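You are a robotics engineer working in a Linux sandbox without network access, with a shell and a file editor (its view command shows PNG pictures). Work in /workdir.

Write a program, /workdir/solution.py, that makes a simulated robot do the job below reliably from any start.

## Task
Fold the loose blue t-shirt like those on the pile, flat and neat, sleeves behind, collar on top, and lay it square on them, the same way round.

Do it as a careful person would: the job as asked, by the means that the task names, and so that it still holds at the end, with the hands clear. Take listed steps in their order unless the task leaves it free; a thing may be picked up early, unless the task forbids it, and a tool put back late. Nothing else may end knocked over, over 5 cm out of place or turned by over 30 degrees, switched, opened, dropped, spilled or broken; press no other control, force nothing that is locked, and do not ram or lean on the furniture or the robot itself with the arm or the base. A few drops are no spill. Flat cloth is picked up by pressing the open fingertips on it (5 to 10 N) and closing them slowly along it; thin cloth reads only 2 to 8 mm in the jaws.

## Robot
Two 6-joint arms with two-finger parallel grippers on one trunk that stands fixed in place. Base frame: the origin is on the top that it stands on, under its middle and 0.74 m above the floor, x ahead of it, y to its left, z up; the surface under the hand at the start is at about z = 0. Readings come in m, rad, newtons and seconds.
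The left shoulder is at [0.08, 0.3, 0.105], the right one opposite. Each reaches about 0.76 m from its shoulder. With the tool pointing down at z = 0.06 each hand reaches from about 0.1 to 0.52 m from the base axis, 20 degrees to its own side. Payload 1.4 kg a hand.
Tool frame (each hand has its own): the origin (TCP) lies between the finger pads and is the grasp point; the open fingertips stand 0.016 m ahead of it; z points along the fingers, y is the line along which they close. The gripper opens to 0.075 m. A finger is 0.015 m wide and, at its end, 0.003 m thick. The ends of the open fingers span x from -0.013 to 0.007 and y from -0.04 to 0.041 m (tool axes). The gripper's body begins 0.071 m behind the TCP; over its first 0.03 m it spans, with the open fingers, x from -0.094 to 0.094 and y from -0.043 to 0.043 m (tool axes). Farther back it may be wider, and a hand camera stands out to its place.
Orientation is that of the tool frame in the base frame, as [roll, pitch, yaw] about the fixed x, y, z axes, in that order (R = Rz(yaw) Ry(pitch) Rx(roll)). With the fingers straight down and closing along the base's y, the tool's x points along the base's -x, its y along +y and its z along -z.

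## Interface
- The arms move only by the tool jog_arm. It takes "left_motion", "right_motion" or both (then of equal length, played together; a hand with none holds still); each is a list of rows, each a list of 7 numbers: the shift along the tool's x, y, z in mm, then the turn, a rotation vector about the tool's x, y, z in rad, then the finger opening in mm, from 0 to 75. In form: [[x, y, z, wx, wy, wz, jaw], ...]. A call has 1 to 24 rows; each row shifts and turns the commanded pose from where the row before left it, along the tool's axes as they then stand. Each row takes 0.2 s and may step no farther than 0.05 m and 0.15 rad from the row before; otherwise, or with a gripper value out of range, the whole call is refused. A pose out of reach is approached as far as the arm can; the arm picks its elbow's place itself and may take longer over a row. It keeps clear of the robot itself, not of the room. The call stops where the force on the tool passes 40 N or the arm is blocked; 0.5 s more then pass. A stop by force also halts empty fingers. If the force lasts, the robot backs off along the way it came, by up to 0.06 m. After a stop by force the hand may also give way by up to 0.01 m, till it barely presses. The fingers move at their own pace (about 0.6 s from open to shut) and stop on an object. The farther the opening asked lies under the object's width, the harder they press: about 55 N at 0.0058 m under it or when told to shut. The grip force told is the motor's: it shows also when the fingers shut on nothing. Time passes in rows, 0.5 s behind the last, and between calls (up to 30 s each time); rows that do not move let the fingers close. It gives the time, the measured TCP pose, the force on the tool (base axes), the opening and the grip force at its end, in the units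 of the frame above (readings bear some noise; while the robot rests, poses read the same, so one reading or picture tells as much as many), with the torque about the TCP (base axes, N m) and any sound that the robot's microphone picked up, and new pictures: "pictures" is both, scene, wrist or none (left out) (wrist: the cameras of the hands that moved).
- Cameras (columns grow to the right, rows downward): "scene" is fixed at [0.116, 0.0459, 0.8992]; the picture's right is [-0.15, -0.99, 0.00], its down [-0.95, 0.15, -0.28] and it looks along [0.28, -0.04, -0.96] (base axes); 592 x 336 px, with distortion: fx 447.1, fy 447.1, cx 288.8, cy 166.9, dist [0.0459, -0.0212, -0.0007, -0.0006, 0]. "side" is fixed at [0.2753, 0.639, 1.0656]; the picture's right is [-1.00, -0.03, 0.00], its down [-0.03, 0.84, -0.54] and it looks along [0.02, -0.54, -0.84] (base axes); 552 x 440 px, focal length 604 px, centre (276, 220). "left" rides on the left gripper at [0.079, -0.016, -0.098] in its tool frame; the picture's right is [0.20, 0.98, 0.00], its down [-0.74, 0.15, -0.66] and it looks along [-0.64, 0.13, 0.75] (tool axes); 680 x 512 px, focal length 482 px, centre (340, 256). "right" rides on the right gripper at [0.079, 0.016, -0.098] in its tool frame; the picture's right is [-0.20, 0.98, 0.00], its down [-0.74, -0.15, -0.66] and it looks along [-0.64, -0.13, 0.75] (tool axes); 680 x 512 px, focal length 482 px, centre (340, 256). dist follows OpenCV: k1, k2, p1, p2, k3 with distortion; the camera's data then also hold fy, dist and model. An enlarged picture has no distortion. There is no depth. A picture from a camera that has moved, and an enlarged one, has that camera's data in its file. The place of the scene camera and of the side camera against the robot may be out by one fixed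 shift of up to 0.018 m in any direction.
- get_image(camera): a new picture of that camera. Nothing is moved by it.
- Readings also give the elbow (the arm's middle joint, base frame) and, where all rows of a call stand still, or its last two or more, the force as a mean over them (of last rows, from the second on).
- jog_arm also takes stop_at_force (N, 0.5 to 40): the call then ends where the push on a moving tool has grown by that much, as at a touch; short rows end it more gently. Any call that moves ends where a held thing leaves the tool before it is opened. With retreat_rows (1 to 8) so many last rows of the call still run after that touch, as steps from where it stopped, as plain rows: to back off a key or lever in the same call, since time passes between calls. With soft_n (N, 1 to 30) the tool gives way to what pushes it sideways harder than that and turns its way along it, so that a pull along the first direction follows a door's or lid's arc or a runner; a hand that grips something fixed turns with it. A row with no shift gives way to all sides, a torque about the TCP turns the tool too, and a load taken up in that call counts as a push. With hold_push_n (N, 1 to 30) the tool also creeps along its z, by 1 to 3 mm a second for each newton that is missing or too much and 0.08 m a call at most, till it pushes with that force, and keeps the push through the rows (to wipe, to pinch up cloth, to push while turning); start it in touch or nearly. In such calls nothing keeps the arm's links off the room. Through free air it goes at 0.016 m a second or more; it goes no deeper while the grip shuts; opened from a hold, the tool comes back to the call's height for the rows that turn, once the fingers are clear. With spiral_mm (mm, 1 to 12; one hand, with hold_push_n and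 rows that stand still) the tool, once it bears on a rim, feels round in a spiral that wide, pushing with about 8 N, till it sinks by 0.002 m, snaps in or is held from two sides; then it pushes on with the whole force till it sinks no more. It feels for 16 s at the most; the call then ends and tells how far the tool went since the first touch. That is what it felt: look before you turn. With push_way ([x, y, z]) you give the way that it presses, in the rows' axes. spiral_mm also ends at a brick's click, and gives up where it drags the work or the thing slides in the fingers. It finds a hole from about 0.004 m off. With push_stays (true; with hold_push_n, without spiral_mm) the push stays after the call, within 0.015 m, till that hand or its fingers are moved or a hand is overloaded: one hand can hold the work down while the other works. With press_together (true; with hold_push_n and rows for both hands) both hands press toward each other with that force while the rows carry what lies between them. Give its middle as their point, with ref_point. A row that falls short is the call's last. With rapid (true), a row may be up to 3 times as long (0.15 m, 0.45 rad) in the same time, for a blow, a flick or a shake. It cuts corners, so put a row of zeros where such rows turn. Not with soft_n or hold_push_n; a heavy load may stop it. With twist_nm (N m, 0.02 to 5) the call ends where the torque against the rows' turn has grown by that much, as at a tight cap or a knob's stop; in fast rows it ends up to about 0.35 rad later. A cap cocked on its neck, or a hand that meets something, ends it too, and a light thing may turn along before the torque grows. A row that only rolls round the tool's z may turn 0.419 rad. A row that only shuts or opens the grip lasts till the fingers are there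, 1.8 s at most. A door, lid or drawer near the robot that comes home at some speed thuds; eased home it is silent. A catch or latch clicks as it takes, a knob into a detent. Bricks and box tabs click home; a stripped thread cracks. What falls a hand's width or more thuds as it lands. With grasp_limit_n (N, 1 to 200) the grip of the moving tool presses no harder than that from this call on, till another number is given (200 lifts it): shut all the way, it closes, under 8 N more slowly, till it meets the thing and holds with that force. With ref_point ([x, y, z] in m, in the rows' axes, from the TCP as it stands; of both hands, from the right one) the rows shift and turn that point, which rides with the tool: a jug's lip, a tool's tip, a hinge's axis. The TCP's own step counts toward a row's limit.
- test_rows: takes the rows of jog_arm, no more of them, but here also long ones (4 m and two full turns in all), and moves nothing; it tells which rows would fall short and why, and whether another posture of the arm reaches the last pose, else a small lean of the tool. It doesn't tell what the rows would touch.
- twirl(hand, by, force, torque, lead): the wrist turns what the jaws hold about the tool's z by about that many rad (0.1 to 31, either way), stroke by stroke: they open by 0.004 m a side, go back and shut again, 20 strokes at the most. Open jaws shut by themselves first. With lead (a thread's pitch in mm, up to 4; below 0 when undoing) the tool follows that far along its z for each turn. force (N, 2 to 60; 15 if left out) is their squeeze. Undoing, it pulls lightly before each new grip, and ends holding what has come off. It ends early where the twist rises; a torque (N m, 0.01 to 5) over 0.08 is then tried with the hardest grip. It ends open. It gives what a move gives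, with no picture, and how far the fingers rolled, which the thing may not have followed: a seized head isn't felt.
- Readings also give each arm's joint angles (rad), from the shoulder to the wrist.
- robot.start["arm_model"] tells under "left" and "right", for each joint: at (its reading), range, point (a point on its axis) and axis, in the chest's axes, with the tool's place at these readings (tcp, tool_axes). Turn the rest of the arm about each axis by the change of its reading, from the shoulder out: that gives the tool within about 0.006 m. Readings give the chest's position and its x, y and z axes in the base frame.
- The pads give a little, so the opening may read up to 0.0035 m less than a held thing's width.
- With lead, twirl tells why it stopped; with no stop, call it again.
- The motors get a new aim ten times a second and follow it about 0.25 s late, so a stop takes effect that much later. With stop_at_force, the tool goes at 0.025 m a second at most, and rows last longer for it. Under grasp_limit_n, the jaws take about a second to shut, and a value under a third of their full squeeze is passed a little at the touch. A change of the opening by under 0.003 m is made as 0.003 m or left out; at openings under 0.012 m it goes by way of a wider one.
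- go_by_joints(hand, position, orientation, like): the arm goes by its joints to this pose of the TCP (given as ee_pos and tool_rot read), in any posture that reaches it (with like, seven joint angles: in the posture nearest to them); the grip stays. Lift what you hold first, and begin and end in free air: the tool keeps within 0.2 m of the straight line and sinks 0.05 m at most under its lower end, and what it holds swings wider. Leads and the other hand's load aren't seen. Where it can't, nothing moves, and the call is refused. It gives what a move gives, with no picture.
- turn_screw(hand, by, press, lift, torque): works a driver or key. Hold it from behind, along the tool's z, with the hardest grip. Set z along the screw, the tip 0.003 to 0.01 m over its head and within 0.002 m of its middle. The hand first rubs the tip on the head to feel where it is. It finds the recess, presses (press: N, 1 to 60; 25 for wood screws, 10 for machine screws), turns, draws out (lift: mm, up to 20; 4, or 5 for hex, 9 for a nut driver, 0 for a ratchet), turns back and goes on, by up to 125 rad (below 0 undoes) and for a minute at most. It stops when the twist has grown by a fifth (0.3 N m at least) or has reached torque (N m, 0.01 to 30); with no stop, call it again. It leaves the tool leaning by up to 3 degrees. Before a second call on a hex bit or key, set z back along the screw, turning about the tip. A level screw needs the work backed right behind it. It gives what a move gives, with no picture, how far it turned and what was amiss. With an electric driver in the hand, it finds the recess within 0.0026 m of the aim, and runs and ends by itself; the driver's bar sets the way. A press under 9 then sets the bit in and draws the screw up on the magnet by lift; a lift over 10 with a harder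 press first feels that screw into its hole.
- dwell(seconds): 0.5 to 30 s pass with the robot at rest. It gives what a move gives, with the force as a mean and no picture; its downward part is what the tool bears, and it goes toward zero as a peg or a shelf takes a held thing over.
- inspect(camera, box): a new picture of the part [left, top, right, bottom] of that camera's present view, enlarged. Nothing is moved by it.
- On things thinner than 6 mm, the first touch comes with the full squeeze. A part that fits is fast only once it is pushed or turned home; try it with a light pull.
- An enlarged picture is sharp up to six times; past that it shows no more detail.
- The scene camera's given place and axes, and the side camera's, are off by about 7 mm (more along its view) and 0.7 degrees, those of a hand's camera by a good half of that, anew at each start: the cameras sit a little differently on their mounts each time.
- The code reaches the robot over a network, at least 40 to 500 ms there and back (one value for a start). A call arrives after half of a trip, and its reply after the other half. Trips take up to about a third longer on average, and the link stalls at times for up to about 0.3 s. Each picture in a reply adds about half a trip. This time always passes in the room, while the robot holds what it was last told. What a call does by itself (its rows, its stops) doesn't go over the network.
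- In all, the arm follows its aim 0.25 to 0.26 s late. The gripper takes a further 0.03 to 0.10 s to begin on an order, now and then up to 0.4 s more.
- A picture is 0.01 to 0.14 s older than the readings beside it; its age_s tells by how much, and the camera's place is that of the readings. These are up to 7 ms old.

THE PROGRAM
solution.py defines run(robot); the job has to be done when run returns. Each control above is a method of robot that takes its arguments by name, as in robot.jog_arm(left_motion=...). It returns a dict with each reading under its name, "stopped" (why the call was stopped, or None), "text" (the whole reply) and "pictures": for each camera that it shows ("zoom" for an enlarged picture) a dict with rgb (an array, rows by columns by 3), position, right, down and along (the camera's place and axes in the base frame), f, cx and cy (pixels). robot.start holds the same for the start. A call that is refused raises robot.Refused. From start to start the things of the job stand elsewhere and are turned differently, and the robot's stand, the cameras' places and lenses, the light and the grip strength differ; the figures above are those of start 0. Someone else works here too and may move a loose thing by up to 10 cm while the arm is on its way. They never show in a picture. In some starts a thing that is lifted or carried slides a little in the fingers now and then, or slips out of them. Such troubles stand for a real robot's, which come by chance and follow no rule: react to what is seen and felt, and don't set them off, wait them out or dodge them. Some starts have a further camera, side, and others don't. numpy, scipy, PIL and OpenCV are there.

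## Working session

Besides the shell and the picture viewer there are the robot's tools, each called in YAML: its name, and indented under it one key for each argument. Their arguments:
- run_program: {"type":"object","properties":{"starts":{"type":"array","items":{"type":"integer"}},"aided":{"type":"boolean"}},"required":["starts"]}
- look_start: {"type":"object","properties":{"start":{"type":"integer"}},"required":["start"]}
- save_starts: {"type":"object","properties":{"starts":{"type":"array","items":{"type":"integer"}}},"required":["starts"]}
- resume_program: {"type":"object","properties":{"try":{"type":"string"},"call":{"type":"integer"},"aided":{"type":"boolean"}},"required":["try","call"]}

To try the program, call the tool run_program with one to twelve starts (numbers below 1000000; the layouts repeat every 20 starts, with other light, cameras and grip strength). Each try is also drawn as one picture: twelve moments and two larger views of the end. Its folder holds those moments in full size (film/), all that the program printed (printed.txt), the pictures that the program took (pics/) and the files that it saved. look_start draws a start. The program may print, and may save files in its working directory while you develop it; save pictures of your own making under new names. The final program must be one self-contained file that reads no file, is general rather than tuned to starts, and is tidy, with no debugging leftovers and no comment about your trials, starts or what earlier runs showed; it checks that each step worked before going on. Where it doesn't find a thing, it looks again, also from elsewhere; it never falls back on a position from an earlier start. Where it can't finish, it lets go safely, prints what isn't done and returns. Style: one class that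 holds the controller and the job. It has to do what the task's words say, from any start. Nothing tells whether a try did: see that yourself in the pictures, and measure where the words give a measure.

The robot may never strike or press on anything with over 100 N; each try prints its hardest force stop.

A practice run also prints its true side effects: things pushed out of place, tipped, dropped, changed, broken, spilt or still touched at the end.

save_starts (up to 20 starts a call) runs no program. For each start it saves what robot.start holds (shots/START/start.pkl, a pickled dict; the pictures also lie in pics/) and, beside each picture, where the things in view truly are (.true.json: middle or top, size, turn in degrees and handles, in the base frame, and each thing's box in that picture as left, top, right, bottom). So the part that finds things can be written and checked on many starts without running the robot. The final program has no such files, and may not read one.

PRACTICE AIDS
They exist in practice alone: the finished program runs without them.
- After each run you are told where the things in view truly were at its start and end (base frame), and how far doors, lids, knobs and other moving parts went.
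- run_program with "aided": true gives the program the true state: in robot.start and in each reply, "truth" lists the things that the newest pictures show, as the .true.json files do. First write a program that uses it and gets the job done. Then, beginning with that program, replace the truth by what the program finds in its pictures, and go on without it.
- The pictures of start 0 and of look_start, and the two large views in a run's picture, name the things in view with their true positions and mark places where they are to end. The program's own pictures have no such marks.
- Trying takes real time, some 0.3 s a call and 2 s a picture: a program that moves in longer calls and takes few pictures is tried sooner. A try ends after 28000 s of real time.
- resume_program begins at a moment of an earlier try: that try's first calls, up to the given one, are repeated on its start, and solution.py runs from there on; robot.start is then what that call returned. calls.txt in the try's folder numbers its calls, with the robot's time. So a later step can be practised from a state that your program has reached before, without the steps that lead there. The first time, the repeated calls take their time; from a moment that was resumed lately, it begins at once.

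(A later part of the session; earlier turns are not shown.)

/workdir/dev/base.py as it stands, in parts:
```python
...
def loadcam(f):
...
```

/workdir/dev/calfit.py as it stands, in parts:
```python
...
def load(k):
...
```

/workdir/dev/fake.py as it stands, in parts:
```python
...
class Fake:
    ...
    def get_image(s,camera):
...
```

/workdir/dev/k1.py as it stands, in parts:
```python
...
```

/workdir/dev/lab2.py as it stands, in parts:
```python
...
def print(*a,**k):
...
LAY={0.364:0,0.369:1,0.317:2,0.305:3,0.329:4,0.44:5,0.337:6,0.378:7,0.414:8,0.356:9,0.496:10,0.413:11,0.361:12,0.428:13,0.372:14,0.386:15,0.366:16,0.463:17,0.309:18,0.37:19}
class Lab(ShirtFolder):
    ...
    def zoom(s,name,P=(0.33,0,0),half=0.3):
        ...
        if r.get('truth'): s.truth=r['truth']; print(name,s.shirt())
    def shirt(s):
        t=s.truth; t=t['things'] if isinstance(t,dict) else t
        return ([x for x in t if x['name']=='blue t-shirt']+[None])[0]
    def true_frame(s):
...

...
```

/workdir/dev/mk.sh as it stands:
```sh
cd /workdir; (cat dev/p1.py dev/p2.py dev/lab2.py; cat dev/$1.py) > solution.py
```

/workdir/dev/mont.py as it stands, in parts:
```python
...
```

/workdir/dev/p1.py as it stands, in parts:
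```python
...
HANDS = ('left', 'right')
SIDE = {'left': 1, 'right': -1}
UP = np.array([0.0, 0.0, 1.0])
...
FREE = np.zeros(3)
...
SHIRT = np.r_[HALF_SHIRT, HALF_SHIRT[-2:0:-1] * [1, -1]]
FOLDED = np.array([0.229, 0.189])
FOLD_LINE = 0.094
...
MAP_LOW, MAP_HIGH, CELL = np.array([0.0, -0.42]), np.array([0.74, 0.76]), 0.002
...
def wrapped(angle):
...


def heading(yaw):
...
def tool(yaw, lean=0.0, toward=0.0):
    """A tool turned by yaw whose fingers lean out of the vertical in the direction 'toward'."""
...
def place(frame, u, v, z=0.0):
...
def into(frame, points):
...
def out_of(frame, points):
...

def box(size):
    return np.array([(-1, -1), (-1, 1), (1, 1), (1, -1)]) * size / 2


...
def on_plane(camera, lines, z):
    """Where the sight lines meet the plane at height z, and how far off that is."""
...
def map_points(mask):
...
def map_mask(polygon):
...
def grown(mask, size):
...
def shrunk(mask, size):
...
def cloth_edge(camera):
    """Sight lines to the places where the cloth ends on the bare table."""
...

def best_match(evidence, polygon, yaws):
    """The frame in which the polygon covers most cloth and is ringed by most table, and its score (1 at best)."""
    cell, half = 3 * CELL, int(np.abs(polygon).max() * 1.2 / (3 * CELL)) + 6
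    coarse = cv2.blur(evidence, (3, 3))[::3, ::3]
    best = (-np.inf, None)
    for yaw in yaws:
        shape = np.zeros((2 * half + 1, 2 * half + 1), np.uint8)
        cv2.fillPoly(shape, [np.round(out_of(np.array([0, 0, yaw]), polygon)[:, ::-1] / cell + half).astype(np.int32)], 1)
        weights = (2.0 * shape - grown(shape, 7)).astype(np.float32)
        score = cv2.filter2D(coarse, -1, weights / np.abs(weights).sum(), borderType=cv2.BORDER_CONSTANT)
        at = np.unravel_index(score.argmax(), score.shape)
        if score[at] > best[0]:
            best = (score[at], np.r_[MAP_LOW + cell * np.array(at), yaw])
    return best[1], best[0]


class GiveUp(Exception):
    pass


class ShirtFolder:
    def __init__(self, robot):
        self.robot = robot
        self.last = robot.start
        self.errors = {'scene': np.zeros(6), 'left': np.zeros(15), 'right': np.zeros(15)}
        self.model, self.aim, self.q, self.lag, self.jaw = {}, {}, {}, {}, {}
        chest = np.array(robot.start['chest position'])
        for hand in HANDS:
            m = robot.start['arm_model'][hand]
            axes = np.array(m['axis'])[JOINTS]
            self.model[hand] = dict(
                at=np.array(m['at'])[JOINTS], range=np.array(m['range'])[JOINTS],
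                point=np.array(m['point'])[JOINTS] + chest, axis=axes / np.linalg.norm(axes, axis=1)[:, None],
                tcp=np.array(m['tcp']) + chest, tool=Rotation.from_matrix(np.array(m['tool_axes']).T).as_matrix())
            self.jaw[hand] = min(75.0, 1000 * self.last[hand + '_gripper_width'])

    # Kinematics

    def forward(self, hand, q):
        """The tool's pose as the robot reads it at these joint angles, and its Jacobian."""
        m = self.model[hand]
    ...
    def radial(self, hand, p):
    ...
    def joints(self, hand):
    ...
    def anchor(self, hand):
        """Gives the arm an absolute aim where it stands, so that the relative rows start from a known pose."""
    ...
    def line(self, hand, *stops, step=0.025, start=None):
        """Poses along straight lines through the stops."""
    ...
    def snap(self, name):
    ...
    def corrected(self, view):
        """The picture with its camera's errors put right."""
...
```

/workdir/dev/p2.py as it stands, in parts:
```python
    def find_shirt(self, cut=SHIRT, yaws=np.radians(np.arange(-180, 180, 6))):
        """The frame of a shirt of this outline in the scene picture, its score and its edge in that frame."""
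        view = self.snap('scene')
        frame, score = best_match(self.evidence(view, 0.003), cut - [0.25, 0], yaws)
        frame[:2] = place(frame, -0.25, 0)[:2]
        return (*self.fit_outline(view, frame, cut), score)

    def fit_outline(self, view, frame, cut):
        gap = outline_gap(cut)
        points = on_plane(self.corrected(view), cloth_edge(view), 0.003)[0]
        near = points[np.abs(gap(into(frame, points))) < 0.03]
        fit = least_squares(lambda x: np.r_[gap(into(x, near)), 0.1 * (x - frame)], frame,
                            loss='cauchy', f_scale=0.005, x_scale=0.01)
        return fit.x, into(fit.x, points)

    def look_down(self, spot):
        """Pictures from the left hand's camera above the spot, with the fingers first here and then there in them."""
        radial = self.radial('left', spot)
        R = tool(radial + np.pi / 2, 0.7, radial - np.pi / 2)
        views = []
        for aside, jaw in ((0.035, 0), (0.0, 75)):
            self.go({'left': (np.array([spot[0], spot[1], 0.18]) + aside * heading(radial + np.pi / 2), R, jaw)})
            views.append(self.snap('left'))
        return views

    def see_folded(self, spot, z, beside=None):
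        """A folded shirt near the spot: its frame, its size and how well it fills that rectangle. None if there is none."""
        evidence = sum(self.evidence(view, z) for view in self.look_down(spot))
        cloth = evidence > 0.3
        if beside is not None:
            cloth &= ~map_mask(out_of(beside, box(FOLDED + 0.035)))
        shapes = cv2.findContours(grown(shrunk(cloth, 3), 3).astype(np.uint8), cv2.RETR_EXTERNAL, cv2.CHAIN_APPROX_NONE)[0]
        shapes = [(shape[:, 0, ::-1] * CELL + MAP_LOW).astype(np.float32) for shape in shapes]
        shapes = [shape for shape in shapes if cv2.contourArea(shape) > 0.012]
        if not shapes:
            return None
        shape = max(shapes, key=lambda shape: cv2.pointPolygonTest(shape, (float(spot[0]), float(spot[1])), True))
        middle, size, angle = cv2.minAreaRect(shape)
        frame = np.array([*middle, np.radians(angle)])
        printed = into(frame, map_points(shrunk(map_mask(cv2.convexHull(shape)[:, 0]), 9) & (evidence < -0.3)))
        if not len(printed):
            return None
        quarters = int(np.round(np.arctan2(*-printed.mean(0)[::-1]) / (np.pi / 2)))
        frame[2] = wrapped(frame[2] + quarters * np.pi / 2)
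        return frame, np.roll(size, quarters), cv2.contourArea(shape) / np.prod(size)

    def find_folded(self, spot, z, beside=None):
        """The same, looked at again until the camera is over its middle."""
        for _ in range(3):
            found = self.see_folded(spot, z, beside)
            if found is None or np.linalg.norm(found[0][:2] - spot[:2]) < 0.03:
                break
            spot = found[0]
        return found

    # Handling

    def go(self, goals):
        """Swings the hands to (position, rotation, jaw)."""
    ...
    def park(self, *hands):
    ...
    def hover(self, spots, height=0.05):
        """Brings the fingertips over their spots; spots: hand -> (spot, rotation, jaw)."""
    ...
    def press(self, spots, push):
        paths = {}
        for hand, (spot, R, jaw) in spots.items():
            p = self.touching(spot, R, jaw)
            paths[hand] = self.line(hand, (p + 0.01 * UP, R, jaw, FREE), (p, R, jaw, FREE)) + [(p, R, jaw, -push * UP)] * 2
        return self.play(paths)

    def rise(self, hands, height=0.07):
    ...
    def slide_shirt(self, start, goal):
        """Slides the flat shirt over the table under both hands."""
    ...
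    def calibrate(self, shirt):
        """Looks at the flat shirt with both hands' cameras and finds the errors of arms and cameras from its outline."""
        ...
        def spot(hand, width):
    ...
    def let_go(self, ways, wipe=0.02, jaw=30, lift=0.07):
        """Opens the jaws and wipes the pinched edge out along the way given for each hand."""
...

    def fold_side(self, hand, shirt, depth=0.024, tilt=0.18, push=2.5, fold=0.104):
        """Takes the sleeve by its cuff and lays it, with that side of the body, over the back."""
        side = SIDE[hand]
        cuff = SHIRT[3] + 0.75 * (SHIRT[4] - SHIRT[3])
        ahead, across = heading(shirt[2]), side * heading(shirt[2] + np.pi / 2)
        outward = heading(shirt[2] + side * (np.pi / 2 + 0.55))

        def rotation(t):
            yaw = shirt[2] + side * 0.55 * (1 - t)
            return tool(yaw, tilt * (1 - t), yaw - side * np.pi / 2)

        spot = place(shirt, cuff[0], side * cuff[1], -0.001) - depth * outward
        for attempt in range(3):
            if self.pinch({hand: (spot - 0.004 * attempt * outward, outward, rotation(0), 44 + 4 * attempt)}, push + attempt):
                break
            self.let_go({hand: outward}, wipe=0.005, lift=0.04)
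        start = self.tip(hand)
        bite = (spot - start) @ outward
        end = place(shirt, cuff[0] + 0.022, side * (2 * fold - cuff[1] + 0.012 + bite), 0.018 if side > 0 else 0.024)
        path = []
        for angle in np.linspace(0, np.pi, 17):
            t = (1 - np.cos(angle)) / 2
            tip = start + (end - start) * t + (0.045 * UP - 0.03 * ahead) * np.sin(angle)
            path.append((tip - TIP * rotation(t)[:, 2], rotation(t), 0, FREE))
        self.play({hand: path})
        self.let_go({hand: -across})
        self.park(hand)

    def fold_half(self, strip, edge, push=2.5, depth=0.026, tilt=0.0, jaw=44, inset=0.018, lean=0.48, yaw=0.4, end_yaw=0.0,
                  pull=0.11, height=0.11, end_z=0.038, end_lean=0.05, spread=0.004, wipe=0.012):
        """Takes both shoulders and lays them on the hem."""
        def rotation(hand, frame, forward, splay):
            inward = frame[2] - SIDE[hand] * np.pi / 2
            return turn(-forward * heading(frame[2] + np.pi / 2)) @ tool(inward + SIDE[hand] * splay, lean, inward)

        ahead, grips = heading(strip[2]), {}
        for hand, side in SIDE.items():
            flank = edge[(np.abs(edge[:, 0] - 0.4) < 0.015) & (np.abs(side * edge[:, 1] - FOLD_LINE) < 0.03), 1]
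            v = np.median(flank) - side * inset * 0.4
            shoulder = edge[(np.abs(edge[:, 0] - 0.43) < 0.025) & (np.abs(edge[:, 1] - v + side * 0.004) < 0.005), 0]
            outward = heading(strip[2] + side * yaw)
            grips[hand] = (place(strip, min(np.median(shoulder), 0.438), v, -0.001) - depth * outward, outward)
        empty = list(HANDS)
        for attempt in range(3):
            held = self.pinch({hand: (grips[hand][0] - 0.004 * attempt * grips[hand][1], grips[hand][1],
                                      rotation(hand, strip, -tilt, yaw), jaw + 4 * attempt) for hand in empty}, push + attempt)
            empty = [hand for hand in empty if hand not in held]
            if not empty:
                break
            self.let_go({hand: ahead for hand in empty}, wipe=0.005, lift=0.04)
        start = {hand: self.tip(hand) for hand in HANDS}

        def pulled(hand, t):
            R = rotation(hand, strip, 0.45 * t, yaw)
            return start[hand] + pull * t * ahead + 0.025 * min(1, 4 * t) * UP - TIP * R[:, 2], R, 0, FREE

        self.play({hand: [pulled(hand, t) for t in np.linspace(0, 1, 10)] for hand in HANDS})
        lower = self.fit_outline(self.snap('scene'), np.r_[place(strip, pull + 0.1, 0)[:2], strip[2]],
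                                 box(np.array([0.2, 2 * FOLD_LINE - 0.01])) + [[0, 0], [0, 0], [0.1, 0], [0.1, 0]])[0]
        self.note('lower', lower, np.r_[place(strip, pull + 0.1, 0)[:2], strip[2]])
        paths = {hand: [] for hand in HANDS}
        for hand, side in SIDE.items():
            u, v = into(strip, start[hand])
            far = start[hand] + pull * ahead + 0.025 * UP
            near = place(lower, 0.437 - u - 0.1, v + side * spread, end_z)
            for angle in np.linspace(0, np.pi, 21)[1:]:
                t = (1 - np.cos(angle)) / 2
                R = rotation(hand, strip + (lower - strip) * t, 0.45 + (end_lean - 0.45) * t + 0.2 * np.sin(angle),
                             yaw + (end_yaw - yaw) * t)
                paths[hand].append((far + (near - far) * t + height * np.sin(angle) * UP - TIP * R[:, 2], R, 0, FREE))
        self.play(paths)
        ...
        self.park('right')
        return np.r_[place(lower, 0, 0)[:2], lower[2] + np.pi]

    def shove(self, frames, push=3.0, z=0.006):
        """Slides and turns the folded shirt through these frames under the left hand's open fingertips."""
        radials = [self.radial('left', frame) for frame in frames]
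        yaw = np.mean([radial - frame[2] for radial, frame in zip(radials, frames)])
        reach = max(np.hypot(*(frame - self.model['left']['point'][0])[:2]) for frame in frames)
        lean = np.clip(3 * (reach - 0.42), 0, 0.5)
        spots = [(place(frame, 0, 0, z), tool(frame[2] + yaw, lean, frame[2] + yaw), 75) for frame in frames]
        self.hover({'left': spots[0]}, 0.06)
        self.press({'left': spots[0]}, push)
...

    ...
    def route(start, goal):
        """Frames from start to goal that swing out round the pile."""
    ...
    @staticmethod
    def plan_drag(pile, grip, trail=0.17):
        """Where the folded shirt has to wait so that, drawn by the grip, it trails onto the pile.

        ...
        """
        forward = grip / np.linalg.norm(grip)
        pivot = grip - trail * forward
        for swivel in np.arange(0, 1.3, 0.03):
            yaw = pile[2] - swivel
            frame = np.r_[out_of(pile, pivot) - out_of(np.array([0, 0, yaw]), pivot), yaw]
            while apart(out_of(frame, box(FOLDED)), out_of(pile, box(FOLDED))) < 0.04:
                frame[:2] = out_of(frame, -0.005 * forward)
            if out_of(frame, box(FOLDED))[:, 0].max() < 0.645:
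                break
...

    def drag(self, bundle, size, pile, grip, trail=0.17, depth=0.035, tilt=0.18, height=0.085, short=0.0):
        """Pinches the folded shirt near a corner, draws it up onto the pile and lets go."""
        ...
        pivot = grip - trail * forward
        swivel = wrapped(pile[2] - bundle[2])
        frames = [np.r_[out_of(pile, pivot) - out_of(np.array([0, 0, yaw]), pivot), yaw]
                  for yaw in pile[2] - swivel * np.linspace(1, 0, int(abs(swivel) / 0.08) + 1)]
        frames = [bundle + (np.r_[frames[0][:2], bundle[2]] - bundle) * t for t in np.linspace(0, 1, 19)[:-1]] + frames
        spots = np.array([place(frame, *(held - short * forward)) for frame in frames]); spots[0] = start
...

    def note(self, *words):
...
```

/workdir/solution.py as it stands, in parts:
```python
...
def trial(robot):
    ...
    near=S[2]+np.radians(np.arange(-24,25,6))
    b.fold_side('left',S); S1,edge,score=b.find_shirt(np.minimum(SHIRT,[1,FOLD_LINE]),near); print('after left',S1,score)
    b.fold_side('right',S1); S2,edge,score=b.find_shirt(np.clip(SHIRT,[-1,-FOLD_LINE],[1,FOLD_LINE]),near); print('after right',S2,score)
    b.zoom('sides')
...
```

View /tmp/b.png

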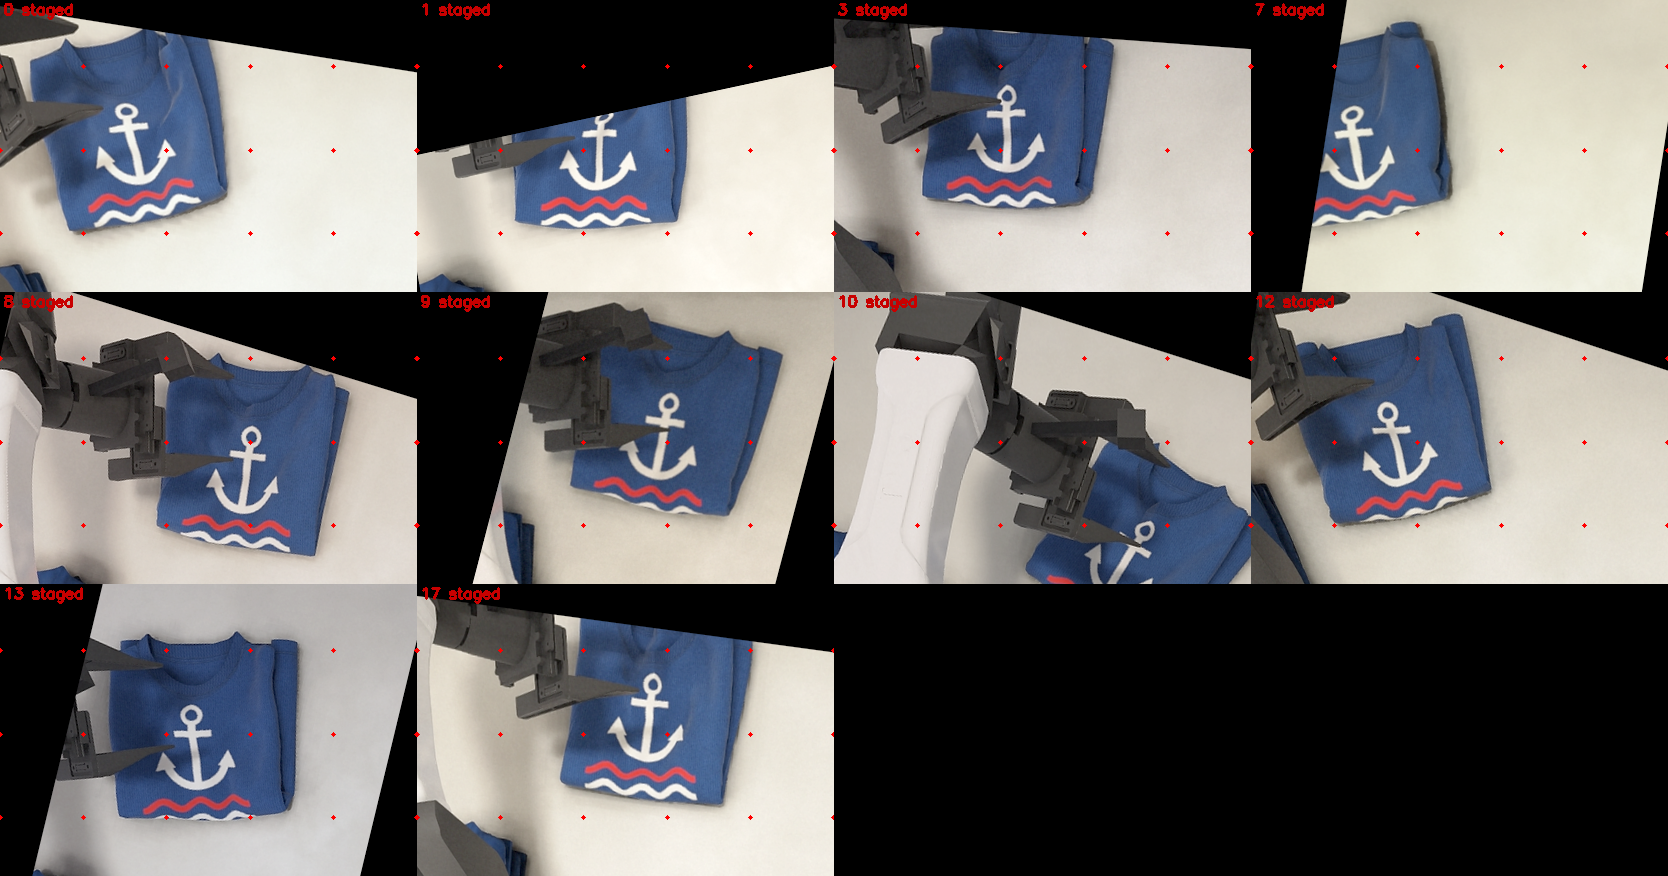

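```bash
cd /workdir && d=runs/023_start0; python3 dev/mont.py /tmp/a.png 3 480 $d/22_look*.png $d/23_look*.png $d/26_look*.png $d/27_look*.png $d/31_look*.png $d/38_look*.png; cat $d/23_look_down_left.json; python3 - <<'E'
import pickle,numpy as np
np.set_printoptions(precision=3,suppress=True)
for k in range(20):
    s=pickle.load(open('/workdir/shots/%d/start.pkl'%k,'rb')); c=s['pictures']['left']; sc=s['pictures']['scene']
    print(k,c['rgb'].shape,round(c['f']),c.get('dist'),'| scene',sc['rgb'].shape,round(sc['f']),sc['position'],'side' in s['pictures'])
print(s['arm_model']['left']['range'])
E
```

```text
{"position": [0.29141968459561024, 0.004728414781804428, 0.30623558557849934], "right": [-0.8084184578245992, 0.5868899314458995, 0.04434563581598886], "down": [0.5881502042078698, 0.8084883707074549, 0.022755037267502685], "along": [-0.02250785702705667, 0.04454546195485217, -0.9986736995592097], "f": 481.8, "cx": 340.0, "cy": 256.0, "age_s": 0.02, "name": "left", "q": [0.552, 0.394, 1.412, 1.391, 0.852, 1.216]}0 (512, 680, 3) 482 None | scene (336, 592, 3) 447 [0.116 0.046 0.899] True
1 (512, 680, 3) 482 None | scene (336, 592, 3) 447 [0.322 0.047 0.929] True
2 (512, 680, 3) 482 None | scene (336, 592, 3) 447 [0.007 0.089 0.923] True
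3 (512, 680, 3) 482 None | scene (336, 592, 3) 410 [0.139 0.061 0.936] True
4 (512, 680, 3) 482 None | scene (336, 592, 3) 422 [ 0.244 -0.083  0.929] True
5 (512, 680, 3) 482 None | scene (336, 592, 3) 447 [ 0.21  -0.034  0.911] True
6 (512, 680, 3) 482 None | scene (336, 592, 3) 396 [ 0.307 -0.037  0.929] True
7 (512, 680, 3) 482 None | scene (336, 592, 3) 374 [ 0.348 -0.161  0.91 ] True
8 (512, 680, 3) 482 None | scene (336, 592, 3) 447 [0.229 0.075 0.926] True
9 (512, 680, 3) 482 None | scene (336, 592, 3) 341 [0.25  0.161 0.927] True
10 (512, 680, 3) 482 None | scene (336, 592, 3) 447 [0.099 0.104 0.865] True
11 (512, 680, 3) 482 None | scene (336, 592, 3) 447 [-0.01  -0.074  0.876] True
12 (512, 680, 3) 482 None | scene (336, 592, 3) 447 [0.075 0.117 0.901] True
13 (512, 680, 3) 482 None | scene (336, 592, 3) 353 [ 0.342 -0.053  0.916] True
14 (512, 680, 3) 482 None | scene (336, 592, 3) 408 [0.166 0.011 0.94 ] True
15 (512, 680, 3) 482 None | scene (336, 592, 3) 447 [ 0.121 -0.075  0.897] True
16 (512, 680, 3) 482 None | scene (336, 592, 3) 447 [ 0.073 -0.125  0.901] True
17 (512, 680, 3) 482 None | scene (336, 592, 3) 447 [0.129 0.037 0.89 ] True
18 (512, 680, 3) 482 None | scene (336, 592, 3) 348 [ 0.261 -0.197  0.929] True
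19 (512, 680, 3) 482 None | scene (336, 592, 3) 447 [ 0.251 -0.108  0.912] True
[[-2.58309, 3.01942], [-1.53589, 2.05949], [0.0, 0.0], [0.03491, 3.05433], [-1.53589, 1.53589], [0.03491, 3.10669], [-2.05949, 2.05949]]
```

View /tmp/a.png

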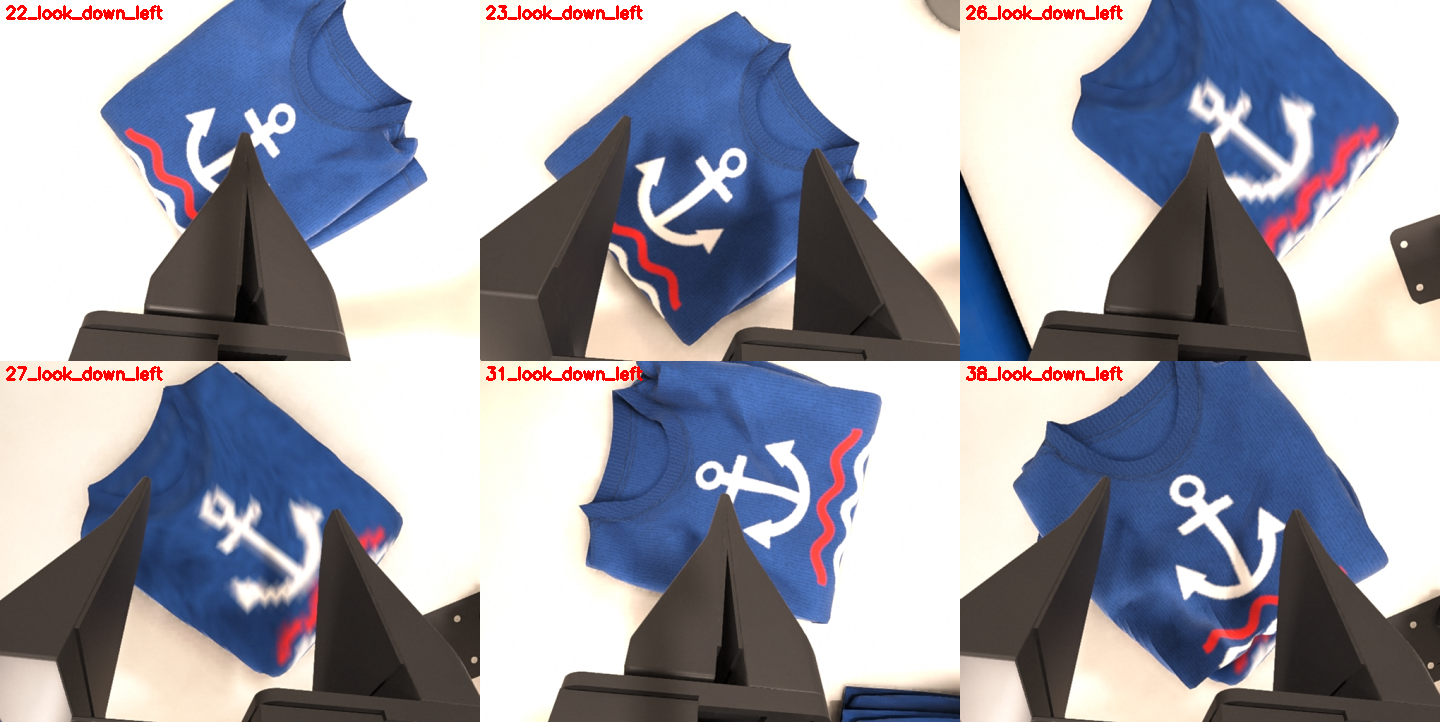

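```bash
cd /workdir && Q=1 python3 dev/k1.py "
c=f.start['pictures']['left']; p0,R0,_=b.forward('left',b.joints('left'))
mount=R0.T@(c['position']-p0); axes=R0.T@np.array([c['right'],c['down'],c['along']]).T
builtins.print(mount,axes)
for H in (0.36,0.40,0.44):
  for off in (1.57,1.9,2.1,2.3):
    o=[]
    for spot in [(0.29,0.02),(0.52,0.38),(0.52,0.16),(0.38,0.13),(0.224,0.483),(0.24,0.534),(0.259,0.358),(0.327,0.524),(0.2,0.35)]:
        g=b.radial('left',spot)+off
        Rc=np.array([heading(g-np.pi/2),-heading(g),-UP]).T
        R=Rc@axes.T; p=np.array([*spot,H])-0.025*heading(g)-R@mount
        q=b.inverse('left',p,R); a,A,_=b.actual('left',q)
        tilt=np.degrees(np.arccos(-(A@axes[:,2])[2]))
        o.append('%2d/%2d/%.1f'%(np.linalg.norm(a-p)*1000,tilt,q[5]))
    builtins.print(H,off,*o)
"
```

```text
[ 0.079 -0.017 -0.099] [[ 0.201 -0.738 -0.644]
 [ 0.979  0.152  0.133]
 [-0.    -0.657  0.754]]
0.36 1.57  2/15/-1.5  2/15/-1.7  2/16/-1.7  2/15/-1.5  6/23/-1.3  4/18/-1.4 10/30/-1.3  2/15/-1.5 27/49/-1.3
0.36 1.9  4/24/-1.3  4/25/-1.5  4/25/-1.5  4/24/-1.3  7/32/-1.1  5/27/-1.2 11/38/-1.0  4/25/-1.3 20/57/-1.2
0.36 2.1  5/31/-1.1  5/31/-1.3  5/31/-1.4  5/31/-1.1  8/37/-1.0  6/33/-1.0 11/43/-0.9  5/31/-1.1 20/58/-1.0
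0.36 2.3  6/37/-1.0  6/37/-1.2  6/38/-1.2  6/37/-1.0  9/43/-0.8  7/39/-0.9 11/48/-0.8  6/37/-1.0 14/64/-0.5
0.4 1.57  3/19/-1.6  2/18/-1.7  2/19/-1.8  3/19/-1.6  7/28/-1.4  5/22/-1.5 12/35/-1.4  3/19/-1.5 18/56/-1.3
0.4 1.9  4/28/-1.4  4/27/-1.5  4/28/-1.6  4/28/-1.4  9/37/-1.2  6/31/-1.3 12/44/-1.1  5/28/-1.3 23/62/-1.2
0.4 2.1  5/34/-1.2  5/33/-1.4  5/33/-1.5  5/34/-1.2  9/43/-1.0  7/38/-1.1  8/55/-0.8  6/35/-1.2 19/67/-1.1
0.4 2.3  6/41/-1.1  6/40/-1.3  6/40/-1.3  6/41/-1.1 10/49/-0.9  8/44/-1.0  8/60/-0.7  6/41/-1.1 17/72/-1.0
0.44 1.57  4/22/-1.7  3/22/-1.8  3/22/-1.9  4/22/-1.7  8/32/-1.5  5/26/-1.6 13/39/-1.5  4/23/-1.6 19/59/-1.4
0.44 1.9  5/31/-1.4  4/30/-1.6  4/30/-1.7  5/31/-1.4 10/41/-1.3  7/35/-1.3 13/48/-1.2  5/32/-1.4 27/65/-1.2
0.44 2.1  6/37/-1.3  5/36/-1.5  5/36/-1.6  6/37/-1.3 10/47/-1.1  8/41/-1.2  8/60/-0.9  6/38/-1.3 22/71/-1.1
0.44 2.3  7/44/-1.2  6/42/-1.4  7/41/-1.4  7/44/-1.2 11/53/-1.0  8/48/-1.1  7/66/-0.7  7/44/-1.1 18/77/-1.0
```

```bash
cd /workdir && Q=1 python3 dev/k1.py "
c=f.start['pictures']['left']; p0,R0,_=b.forward('left',b.joints('left'))
mount=R0.T@(c['position']-p0); axes=R0.T@np.array([c['right'],c['down'],c['along']]).T
for H in (0.36,0.40):
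  for off in (-1.57,-1.3,-1.1,-0.9,0.9,1.1,1.3):
    o=[]
    for spot in [(0.29,0.02),(0.52,0.38),(0.52,0.16),(0.38,0.13),(0.224,0.483),(0.24,0.534),(0.259,0.358),(0.327,0.524),(0.2,0.35)]:
        g=b.radial('left',spot)+off
        Rc=np.array([heading(g-np.pi/2),-heading(g),-UP]).T
        R=Rc@axes.T; p=np.array([*spot,H])-0.025*heading(g)-R@mount
        q0=b.model['left']['at'].copy(); q0[0]=b.radial('left',spot); q0[5]=-np.sign(off)*1.5
        q=b.inverse('left',p,R,q0); a,A,_=b.actual('left',q)
        tilt=np.degrees(np.arccos(-(A@axes[:,2])[2]))
        o.append('%2d/%2d/%4.1f'%(np.linalg.norm(a-p)*1000,tilt,q[5]))
    builtins.print(H,'%5.2f'%off,*o)
"
```

```text
0.36 -1.57  2/15/ 1.1  2/16/ 1.3  2/17/ 1.3  2/15/ 1.1  6/23/ 0.9  4/18/ 1.0  9/29/ 0.9  3/16/ 1.1 15/51/ 0.7
0.36 -1.30  1/ 8/ 1.3  1/ 9/ 1.5  1/ 9/ 1.5  1/ 8/ 1.3  4/16/ 1.1  2/11/ 1.2  8/23/ 1.1  1/ 8/ 1.3 17/46/ 1.0
0.36 -1.10  0/ 2/ 1.4  0/ 3/ 1.6  0/ 4/ 1.6  0/ 2/ 1.4  3/11/ 1.3  1/ 5/ 1.3  8/19/ 1.2  0/ 3/ 1.4 18/41/ 1.2
0.36 -0.90  0/ 0/ 1.6  0/ 0/ 1.8  0/ 0/ 1.8  0/ 0/ 1.6  2/ 6/ 1.4  0/ 0/ 1.5  6/15/ 1.4  0/ 0/ 1.6 17/36/ 1.5
0.36  0.90  0/ 0/-2.0  0/ 1/-2.0  0/ 2/-2.0  0/ 0/-2.0  2/ 7/-1.8  0/ 0/-1.9  7/15/-1.8  0/ 0/-2.0 20/36/-1.9
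0.36  1.10  0/ 2/-1.8  0/ 2/-2.0  0/ 3/-2.0  0/ 2/-1.8  3/11/-1.7  1/ 6/-1.7  8/20/-1.6  0/ 3/-1.8 19/41/-1.7
0.36  1.30  1/ 8/-1.7  1/ 8/-1.8  1/ 8/-1.9  1/ 8/-1.7  5/16/-1.5  2/11/-1.6  9/24/-1.5  1/ 8/-1.7 24/45/-1.7
0.4 -1.57  3/19/ 1.2  3/19/ 1.4  3/20/ 1.4  3/19/ 1.2  7/28/ 1.0  5/22/ 1.1 11/35/ 1.0  3/20/ 1.2 16/57/ 0.8
0.4 -1.30  2/12/ 1.4  1/12/ 1.5  2/13/ 1.6  2/12/ 1.4  6/21/ 1.2  3/15/ 1.3 10/29/ 1.2  2/12/ 1.3 18/50/ 1.1
0.4 -1.10  1/ 7/ 1.5  1/ 7/ 1.7  1/ 7/ 1.7  1/ 7/ 1.5  5/16/ 1.4  2/10/ 1.4 10/24/ 1.3  1/ 7/ 1.5 18/44/ 1.3
0.4 -0.90  0/ 1/ 1.7  0/ 1/ 1.8  0/ 2/ 1.8  0/ 1/ 1.7  3/12/ 1.5  1/ 5/ 1.6  8/20/ 1.5  0/ 2/ 1.7 18/38/ 1.6
0.4  0.90  0/ 3/-2.0  1/ 7/-2.0  1/ 8/-2.0  0/ 3/-2.0  3/12/-2.0  1/ 5/-2.0  8/19/-2.0  0/ 3/-2.0 24/43/-2.0
0.4  1.10  1/ 6/-1.9  1/ 8/-2.0  1/ 9/-2.0  1/ 6/-1.9  5/16/-1.8  2/10/-1.8 10/24/-1.8  1/ 7/-1.9 19/42/-1.8
0.4  1.30  2/12/-1.8  1/11/-1.9  1/12/-1.9  2/12/-1.8  6/21/-1.6  3/15/-1.7 11/29/-1.6  2/12/-1.7 19/48/-1.6
```

```bash
cd /workdir && cp dev/p1.py dev/p1_v18.py && cp dev/p2.py dev/p2_v18.py && python3 - <<'E'
import re
p=open('dev/p1.py').read()
a=p.index('def best_match'); b=p.index('class GiveUp')
p=p[:a]+'''def pattern(weights, frame):
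    """The cells of a map that carry weight, as points in the frame, and their shares of the weight."""
    return into(frame, map_points(weights != 0)), weights[weights != 0] / np.abs(weights).sum()


def outline_pattern(polygon):
    """A pattern of cloth inside the polygon and table round it."""
    frame = np.r_[(MAP_LOW + MAP_HIGH) / 2 - polygon.mean(0), 0]
    inside = map_mask(out_of(frame, polygon))
    return pattern(2.0 * inside - grown(inside, 19), frame)


def best_match(evidence, points, weights, yaws, step=1):
    """The frame in which a pattern agrees best with the map of evidence, and its score (1 at best)."""
    cell = step * CELL
    half = int(np.linalg.norm(points, axis=1).max() / cell) + 2
    coarse = cv2.blur(evidence, (step, step))[::step, ::step]
    best = (-np.inf, None)
    for yaw in yaws:
        kernel = np.zeros((2 * half + 1, 2 * half + 1), np.float32)
        np.add.at(kernel, tuple(np.round(out_of(np.array([0, 0, yaw]), points) / cell).astype(int).T + half), weights)
        score = cv2.filter2D(coarse, -1, kernel, borderType=cv2.BORDER_CONSTANT)
        at = np.unravel_index(score.argmax(), score.shape)
        if score[at] > best[0]:
            best = (score[at], np.r_[MAP_LOW + cell * np.array(at), wrapped(yaw)])
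    return best[1], float(best[0])


def silhouette(evidence, spot):
    """The outline of the piece of cloth that lies at the spot or nearest to it; None if there is none."""
    cloth = grown(shrunk(evidence > 0.3, 3), 3).astype(np.uint8)
    shapes = cv2.findContours(cloth, cv2.RETR_EXTERNAL, cv2.CHAIN_APPROX_NONE)[0]
    shapes = [(shape[:, 0, ::-1] * CELL + MAP_LOW).astype(np.float32) for shape in shapes]
    return max((shape for shape in shapes if cv2.contourArea(shape) > 0.012), default=None,
               key=lambda shape: cv2.pointPolygonTest(shape, (float(spot[0]), float(spot[1])), True))


def rectangle(outline, yaw):
    """The frame and size of the rectangle along the outline's straight sides that is turned least from yaw."""
    hull = cv2.convexHull(outline)[:, 0]
    sides = (hull - np.roll(hull, 1, 0)) @ [1, 1j]
    for sharpness in (0, 3, 3):
        slants = np.exp(4j * (np.angle(sides) - yaw))
        yaw += np.angle(np.sum(np.abs(sides) * np.exp(sharpness * slants.real) * slants)) / 4
    flat = into(np.array([0, 0, yaw]), hull)
    middle = out_of(np.array([0, 0, yaw]), (flat.min(0) + flat.max(0)) / 2)
    return np.r_[middle, wrapped(yaw)], np.ptp(flat, axis=0) + CELL


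def flanks(edge, u):
    """How far to the left of its frame the strip's left and right edges lie at u."""
    near = edge[np.abs(edge[:, 0] - u) < 0.02, 1]
    found = [near[np.abs(side * near - FOLD_LINE) < 0.05] for side in (1, -1)]
    return np.array([np.median(v) if len(v) > 3 else np.nan for v in found])


'''+p[b:]
p=p.replace("""            self.jaw[hand] = min(75.0, 1000 * self.last[hand + '_gripper_width'])
""","""            self.jaw[hand] = min(75.0, 1000 * self.last[hand + '_gripper_width'])
        camera = robot.start['pictures']['left']
        p, R, _ = self.forward('left', self.joints('left'))
        self.mount = R.T @ (camera['position'] - p), R.T @ np.array([camera['right'], camera['down'], camera['along']]).T
        self.motif = None
""")
open('dev/p1.py','w').write(p)

p=open('dev/p2.py').read()
a=p.index("        frame, score = best_match("); b=p.index('    def fit_outline')
p=p[:a]+'''        frame, score = best_match(self.evidence(view, 0.003), *outline_pattern(cut - [0.25, 0]), yaws, step=3)
        frame[:2] = place(frame, -0.25, 0)[:2]
        return (*self.fit_outline(view, frame, cut), score)

'''+p[b:]
a=p.index('    def look_down'); b=p.index('    # Handling')
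p=p[:a]+'''    def look_down(self, spot):
        """Pictures from the left hand's camera straight above the spot, with the fingers shut and open."""
        top = heading(self.radial('left', spot) - 0.7)
        R = np.array([np.cross(top, UP), -top, -UP]).T @ self.mount[1].T
        p = np.array([spot[0], spot[1], 0.38]) - 0.03 * top - R @ self.mount[0]
        views = []
        for jaw in (0, 75):
            self.go({'left': (p, R, jaw)})
            views.append(self.snap('left'))
        return views

    def overview(self, views, z):
        return np.clip(sum(self.evidence(view, z) for view in views), -1, 1)

    def see_folded(self, near, z, beside=None):
        """A folded shirt near this frame: its frame, size, outline and printed motif. None if there is none."""
        for _ in range(3):
            views = self.look_down(near)
            evidence = self.overview(views, z)
            if beside is not None:
                evidence[map_mask(out_of(beside, box(FOLDED + 0.03)))] = 0
            outline = silhouette(evidence, near)
            if outline is None:
                return None
            frame, size = rectangle(outline, near[2])
            if np.linalg.norm((frame - near)[:2]) < 0.04:
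                break
            near = frame
        inside = shrunk(map_mask(cv2.convexHull(outline)[:, 0]), 13)
        face = self.overview(views, z + 0.01) * inside
        if self.motif:
            yaws = frame[2] + np.add.outer(np.arange(4) * np.pi / 2, np.arange(-0.15, 0.16, 0.05)).ravel()
            turned, score = best_match(face, *self.motif, yaws)
            self.note('motif', turned, score)
            frame, size = rectangle(outline, turned[2])
        return frame, size, outline, pattern((face - face[inside].mean()) * inside, frame)

'''+p[b:]
p=p.replace("""            paths[hand] = self.line(hand, (p + 0.01 * UP, R, jaw, FREE), (p, R, jaw, FREE)) + [(p, R, jaw, -push * UP)] * 2
""","""            paths[hand] = (self.line(hand, (p + 0.016 * UP, R, jaw, FREE)) +
                           [(p + z * UP, R, jaw, FREE) for z in (0.01, 0.005, 0)] + [(p, R, jaw, -push * UP)] * 2)
""")
p=p.replace("push=2.5, fold=0.104):","push=2.5, fold=0.104, skew=0.022, end_lean=0.0, wipe=0.02):")
p=p.replace("""            return tool(yaw, tilt * (1 - t), yaw - side * np.pi / 2)""","""            return tool(yaw, tilt * (1 - t) - end_lean * t, yaw - side * np.pi / 2)""")
p=p.replace("cuff[0] + 0.022, side","cuff[0] + skew, side").replace("self.let_go({hand: -across})","self.let_go({hand: -across}, wipe)")
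a=p.index("        ahead, grips = heading(strip[2]), {}"); b=p.index("            outward = heading(strip[2] + side * yaw)")
p=p[:a]+'''        ahead, grips, top = heading(strip[2]), {}, flanks(edge, 0.395)
        for (hand, side), flank in zip(SIDE.items(), top):
            v = flank - side * inset * 0.4
            shoulder = edge[(np.abs(edge[:, 0] - 0.43) < 0.025) & (np.abs(edge[:, 1] - v + side * 0.004) < 0.005), 0]
'''+p[b:]
a=p.index("        lower = self.fit_outline"); b=p.index("        paths = {hand: [] for hand in HANDS}")
p=p[:a]+'''        lower = self.find_hem(np.r_[place(strip, pull, 0)[:2], strip[2]])
'''+p[b:]
p=p.replace("near = place(lower, 0.437 - u - 0.1, v + side * spread, end_z)","near = place(lower, 0.437 - u, v - top.mean() + side * spread, end_z)")
p=p.replace("return np.r_[place(lower, 0, 0)[:2], lower[2] + np.pi]","return np.r_[place(lower, 0.095, 0)[:2], wrapped(lower[2] + np.pi)]")
p=p.replace("    def look_down(",'''    def find_hem(self, near):
        """The frame of the strip's lower half, from the middle of its hem."""
        view = self.snap('scene')
        edge = into(near, on_plane(self.corrected(view), cloth_edge(view), 0.005)[0])
        hem = edge[(np.abs(edge[:, 0]) < 0.05) & (np.abs(edge[:, 1]) < 0.06), 0]
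        u = np.median(hem) if len(hem) > 10 else 0.0
        self.note('hem', u, flanks(edge, u + 0.03), flanks(edge, u + 0.17))
        low, high = np.nan_to_num([flanks(edge, u + 0.03).mean(), flanks(edge, u + 0.17).mean()])
        return np.r_[place(near, u, low)[:2], near[2] + (high - low) / 0.14]

    def look_down(''')
p=p.replace('''        radials = [self.radial('left', frame) for frame in frames]
''','''        slack = np.clip(0.5 * (frames[-1][2] - frames[0][2]), -0.18, 0.18)
        frames = [frame + [0, 0, slack * t] for frame, t in zip(frames, np.linspace(0, 1, len(frames)))]
        radials = [self.radial('left', frame) for frame in frames]
''')
p=p.replace("self.hover({'left': spots[0]}, 0.06)","self.hover({'left': spots[0]}, 0.05)")
p=p.replace("def plan_drag(pile, grip, trail=0.17):","def plan_drag(pile, grip, bias, trail=0.17):")
p=p.replace('''        forward = grip / np.linalg.norm(grip)
        pivot = grip - trail * forward
        for swivel in np.arange(0, 1.3, 0.03):
            yaw = pile[2] - swivel
            frame = np.r_[out_of(pile, pivot) - out_of(np.array([0, 0, yaw]), pivot), yaw]
''','''        forward = grip / np.linalg.norm(grip)
        pivot = grip - trail * forward
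        goal = swivelled(pile, 0.75 * grip, bias)
        for swivel in np.arange(0, 1.3, 0.03):
            frame = swivelled(goal, pivot, -swivel)
''').replace(".max() < 0.645:",".max() < 0.64:")
p=p.replace("def drag(self, bundle, size, pile, grip, trail=0.17,","def drag(self, bundle, size, pile, grip, bias, trail=0.17,")
a=p.index("        swivel = wrapped(pile[2] - bundle[2])"); b=p.index("        frames = [bundle + (np.r_[frames[0]")
p=p[:a]+'''        goal = swivelled(pile, held, bias)
        swivel = wrapped(goal[2] - bundle[2])
        frames = [swivelled(goal, pivot, -angle) for angle in swivel * np.linspace(1, 0, int(abs(swivel) / 0.08) + 1)]
'''+p[b:]
open('dev/p2.py','w').write(p)
p=open('dev/p1.py').read()
p=p.replace("def box(size):",'''def swivelled(frame, pivot, angle):
    """The frame turned about one of its own points."""
    yaw = frame[2] + angle
    return np.r_[out_of(frame, pivot) - out_of(np.array([0, 0, yaw]), pivot), yaw]


def box(size):''')
open('dev/p1.py','w').write(p)
E
cat > dev/e19.py <<'E'
def trial(robot):
    b=Lab(robot); k=LAY[b.shirt()['centre'][0]]; n=[0,1,2,3,5,7,8,9,10,12,13,17].index(k)
    F=[dict(fold=0.102),dict(skew=0.035),dict(fold=0.103,skew=0.03,end_lean=0.35)][n%3]
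    gu,bias={0:(-0.04,0.1),1:(-0.105,0.19),2:(-0.02,0.1),3:(-0.07,0.15),5:(-0.04,0.1),7:(-0.07,0.15),8:(-0.105,0.19),9:(-0.04,0.1),10:(-0.105,0.19),12:(-0.02,0.1),13:(-0.07,0.15),17:(-0.07,0.15)}[k]
    g=np.array([gu,0.088]); print('variant',F,g,bias)
    for h in HANDS: b.anchor(h)
    b.park(*HANDS)
    S,edge,score=b.find_shirt(); print(S,score,b.true_frame())
    B=np.array([0.08,0.02,0.0])
    b.slide_shirt(S,B); b.park(*HANDS)
    b.zoom('flat'); S,edge,score=b.find_shirt(); print(S,score,b.true_frame())
    S,q=b.calibrate(S); print('cal',S,np.array(q))
    near=S[2]+np.radians(np.arange(-24,25,6))
    b.fold_side('left',S,**F); S1,edge,score=b.find_shirt(np.minimum(SHIRT,[1,FOLD_LINE]),near); print('after left',S1,score)
    b.fold_side('right',S1,**F); S2,edge,score=b.find_shirt(np.clip(SHIRT,[-1,-FOLD_LINE],[1,FOLD_LINE]),near); print('after right',S2,score,*[flanks(edge,u) for u in (0.03,0.2,0.395)])
    b.zoom('sides')
    C=b.fold_half(S2,edge)
    C,size,outline,b.motif=b.see_folded(C,0.012); print('bundle',C,size,cv2.contourArea(outline)/np.prod(size))
    pile,psize,outline,_=b.see_folded(np.array([0.27,0.45,0]),0.03); print('pile',pile,psize,cv2.contourArea(outline)/np.prod(psize)); b.zoom('half',P=(0.3,0,0),half=0.24)
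    if size.max()>0.27: return
    stage,pivot,sw=b.plan_drag(pile,g,bias); print('stage',stage,sw)
    for i in range(5):
        e=wrapped(stage[2]-C[2]); goal=np.r_[stage[:2],C[2]+e]
        if abs(e)>0.9: goal=np.r_[0.32,0.05,C[2]+e]
        elif abs(e)<0.1 and np.linalg.norm((stage-C)[:2])<0.02: break
        b.shove(b.route(C,goal),push=4); C,size,outline,b.motif=b.see_folded(goal,0.012,pile); print('shoved',goal,C,size)
    b.zoom('staged',P=(0.42,0.22,0),half=0.24)
    b.drag(C,size,pile,g,bias)
    b.checkpoint('dragged',pile=pile)
    for i in range(3):
        views=b.look_down(pile); b.tell('laid')
        L,score=best_match(b.overview(views,0.062),*b.motif,pile[2]+np.arange(-0.5,0.5,0.015))
        o=into(pile,silhouette(b.overview(views,0.04),pile))
        print('onpile',into(pile,L),L[2]-pile[2],score,o.min(0),o.max(0))
        if i==2 or (np.linalg.norm((L-pile)[:2])<0.006 and abs(L[2]-pile[2])<0.04): break
        b.shove(list(np.linspace(L,pile,7)),push=[1.5,4][n%2],z=0.048)
    for v in (-0.05,0.05):
        spots={'left':(place(pile,-0.09,v,0.05),tool(pile[2]+np.pi/2,0,0) if pile[2]>0.2 else tool(pile[2],0,0),50)}
        b.hover(spots,0.05); b.press(spots,6); b.rise(['left'],0.06)
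    b.look_down(pile); b.tell('patted')
E
python3 - <<'E'
p=open('/workdir/dev/lab2.py').read()
p=p.replace("    def shirt(s):",'''    def tell(s,name):
        r=s.robot.get_image(camera='left')
        if r.get('truth'):
            s.truth=r['truth']; t=s.truth; t=t['things'] if isinstance(t,dict) else t
            print(name,s.shirt()); print('piles',[(x['centre'],x['yaw']) for x in t if 'yaw' in x])
    def checkpoint(s,name,**k):
        pickle.dump(dict(errors=s.errors,motif=s.motif,time=s.last['time'],**k),open(name+'.pkl','wb'))
    def shirt(s):''')
open('/workdir/dev/lab2.py','w').write(p)
E
sh dev/mk.sh e19
cat > dev/t2.py <<'E'
import sys,os,glob,json,time; sys.path.insert(0,'/workdir/dev')
from base import loadcam
os.chdir('/tmp/fk'); exec(open('/workdir/solution.py').read())
import fake
P=np.load('/workdir/dev/piles.npy')
for k in (0,3,8,10,13):
    b=ShirtFolder(fake.Fake(k)); b.corrected=lambda v:v; b.note=builtins.print
    d='/workdir/runs/023_start%d/'%k; fs=sorted(glob.glob(d+'*look_down_left.png')); V=[loadcam(f) for f in fs]
    b.snap=lambda n:loadcam(d+'00_find_shirt_scene.png'); t=time.time(); S,e,sc=b.find_shirt(); builtins.print(k,S,sc,time.time()-t)
    b.look_down=lambda s:V[0:2]; C,size,o,b.motif=b.see_folded(np.array([0.29,0.02,np.pi]),0.012); builtins.print('bundle',C,size)
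    b.look_down=lambda s:V[2:4]; C,size,o,_=b.see_folded(np.r_[P[k,:2],2.0],0.03); builtins.print('pile',C,size,P[k])
    b.look_down=lambda s:V[-4:-2]; C,size,o,b.motif=b.see_folded(np.r_[V[-3]['position'][:2],2.0],0.012,C); builtins.print('staged',C,size)
    t=time.time(); L,score=best_match(b.overview(V[-2:],0.062),*b.motif,P[k,2]+np.arange(-0.5,0.5,0.015)); builtins.print('laid',into(P[k],L),np.degrees(L[2]-P[k,2]),score,time.time()-t)
E
python3 dev/t2.py
```

```text
0 [0.133 0.049 0.05 ] 0.9075531959533691 0.3961355686187744
bundle [ 0.283  0.016 -3.138] [0.228 0.222]
motif [0.228 0.494 0.446] 0.6457772850990295
pile [0.227 0.5   0.446] [0.218 0.194] [0.236 0.496 0.489]
motif [0.52  0.338 0.196] 0.7185484766960144
staged [0.515 0.337 0.196] [0.226 0.216]
laid [-0.007 -0.017] -20.053522829578807 0.8205721378326416 0.5522987842559814
3 [ 0.077 -0.042  0.255] 0.9052965641021729 0.3777806758880615
bundle [ 0.305  0.02  -3.136] [0.223 0.214]
motif [0.266 0.508 0.1  ] 0.6372004151344299
pile [0.267 0.512 0.05 ] [0.216 0.191] [0.277 0.518 0.087]
motif [ 0.528  0.288 -0.021] 0.7118636965751648
staged [ 0.525  0.282 -0.071] [0.222 0.213]
laid [-0.005 -0.028] -14.896902673401398 0.7803122997283936 0.5896878242492676
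8 [ 0.186 -0.025  0.131] 0.9345045685768127 0.36541080474853516
bundle [ 0.28   0.02  -3.123] [0.225 0.213]
motif [ 0.242  0.476 -0.121] 0.7217162847518921
pile [ 0.239  0.474 -0.121] [0.217 0.188] [ 0.241  0.47  -0.105]
motif [ 0.486  0.206 -0.136] 0.7360327839851379
staged [ 0.482  0.203 -0.136] [0.219 0.211]
laid [-0.005 -0.017] -13.178029288008915 0.8329917192459106 0.5423669815063477
10 [0.265 0.027 0.155] 0.8952075839042664 0.37503743171691895
bundle [ 0.295  0.014 -3.131] [0.223 0.224]
motif [ 0.26   0.462 -0.603] 0.6797749996185303
pile [ 0.259  0.469 -0.553] [0.223 0.189] [ 0.27   0.468 -0.559]
motif [ 0.374  0.13  -0.576] 0.6627135872840881
staged [ 0.372  0.127 -0.626] [0.222 0.217]
laid [ 0.01  -0.015] -13.178029288008927 0.833889901638031 0.5712149143218994
13 [0.194 0.012 0.029] 0.9366095066070557 0.37890195846557617
bundle [0.289 0.052 3.106] [0.223 0.225]
motif [ 0.226  0.474 -0.061] 0.5812903642654419
pile [ 0.225  0.484 -0.011] [0.218 0.187] [0.224 0.483 0.017]
motif [0.504 0.254 0.022] 0.7551619410514832
staged [0.502 0.255 0.022] [0.222 0.22 ]
laid [ 0.018 -0.017] -3.7242256683503334 0.7746995091438293 0.5590665340423584
```

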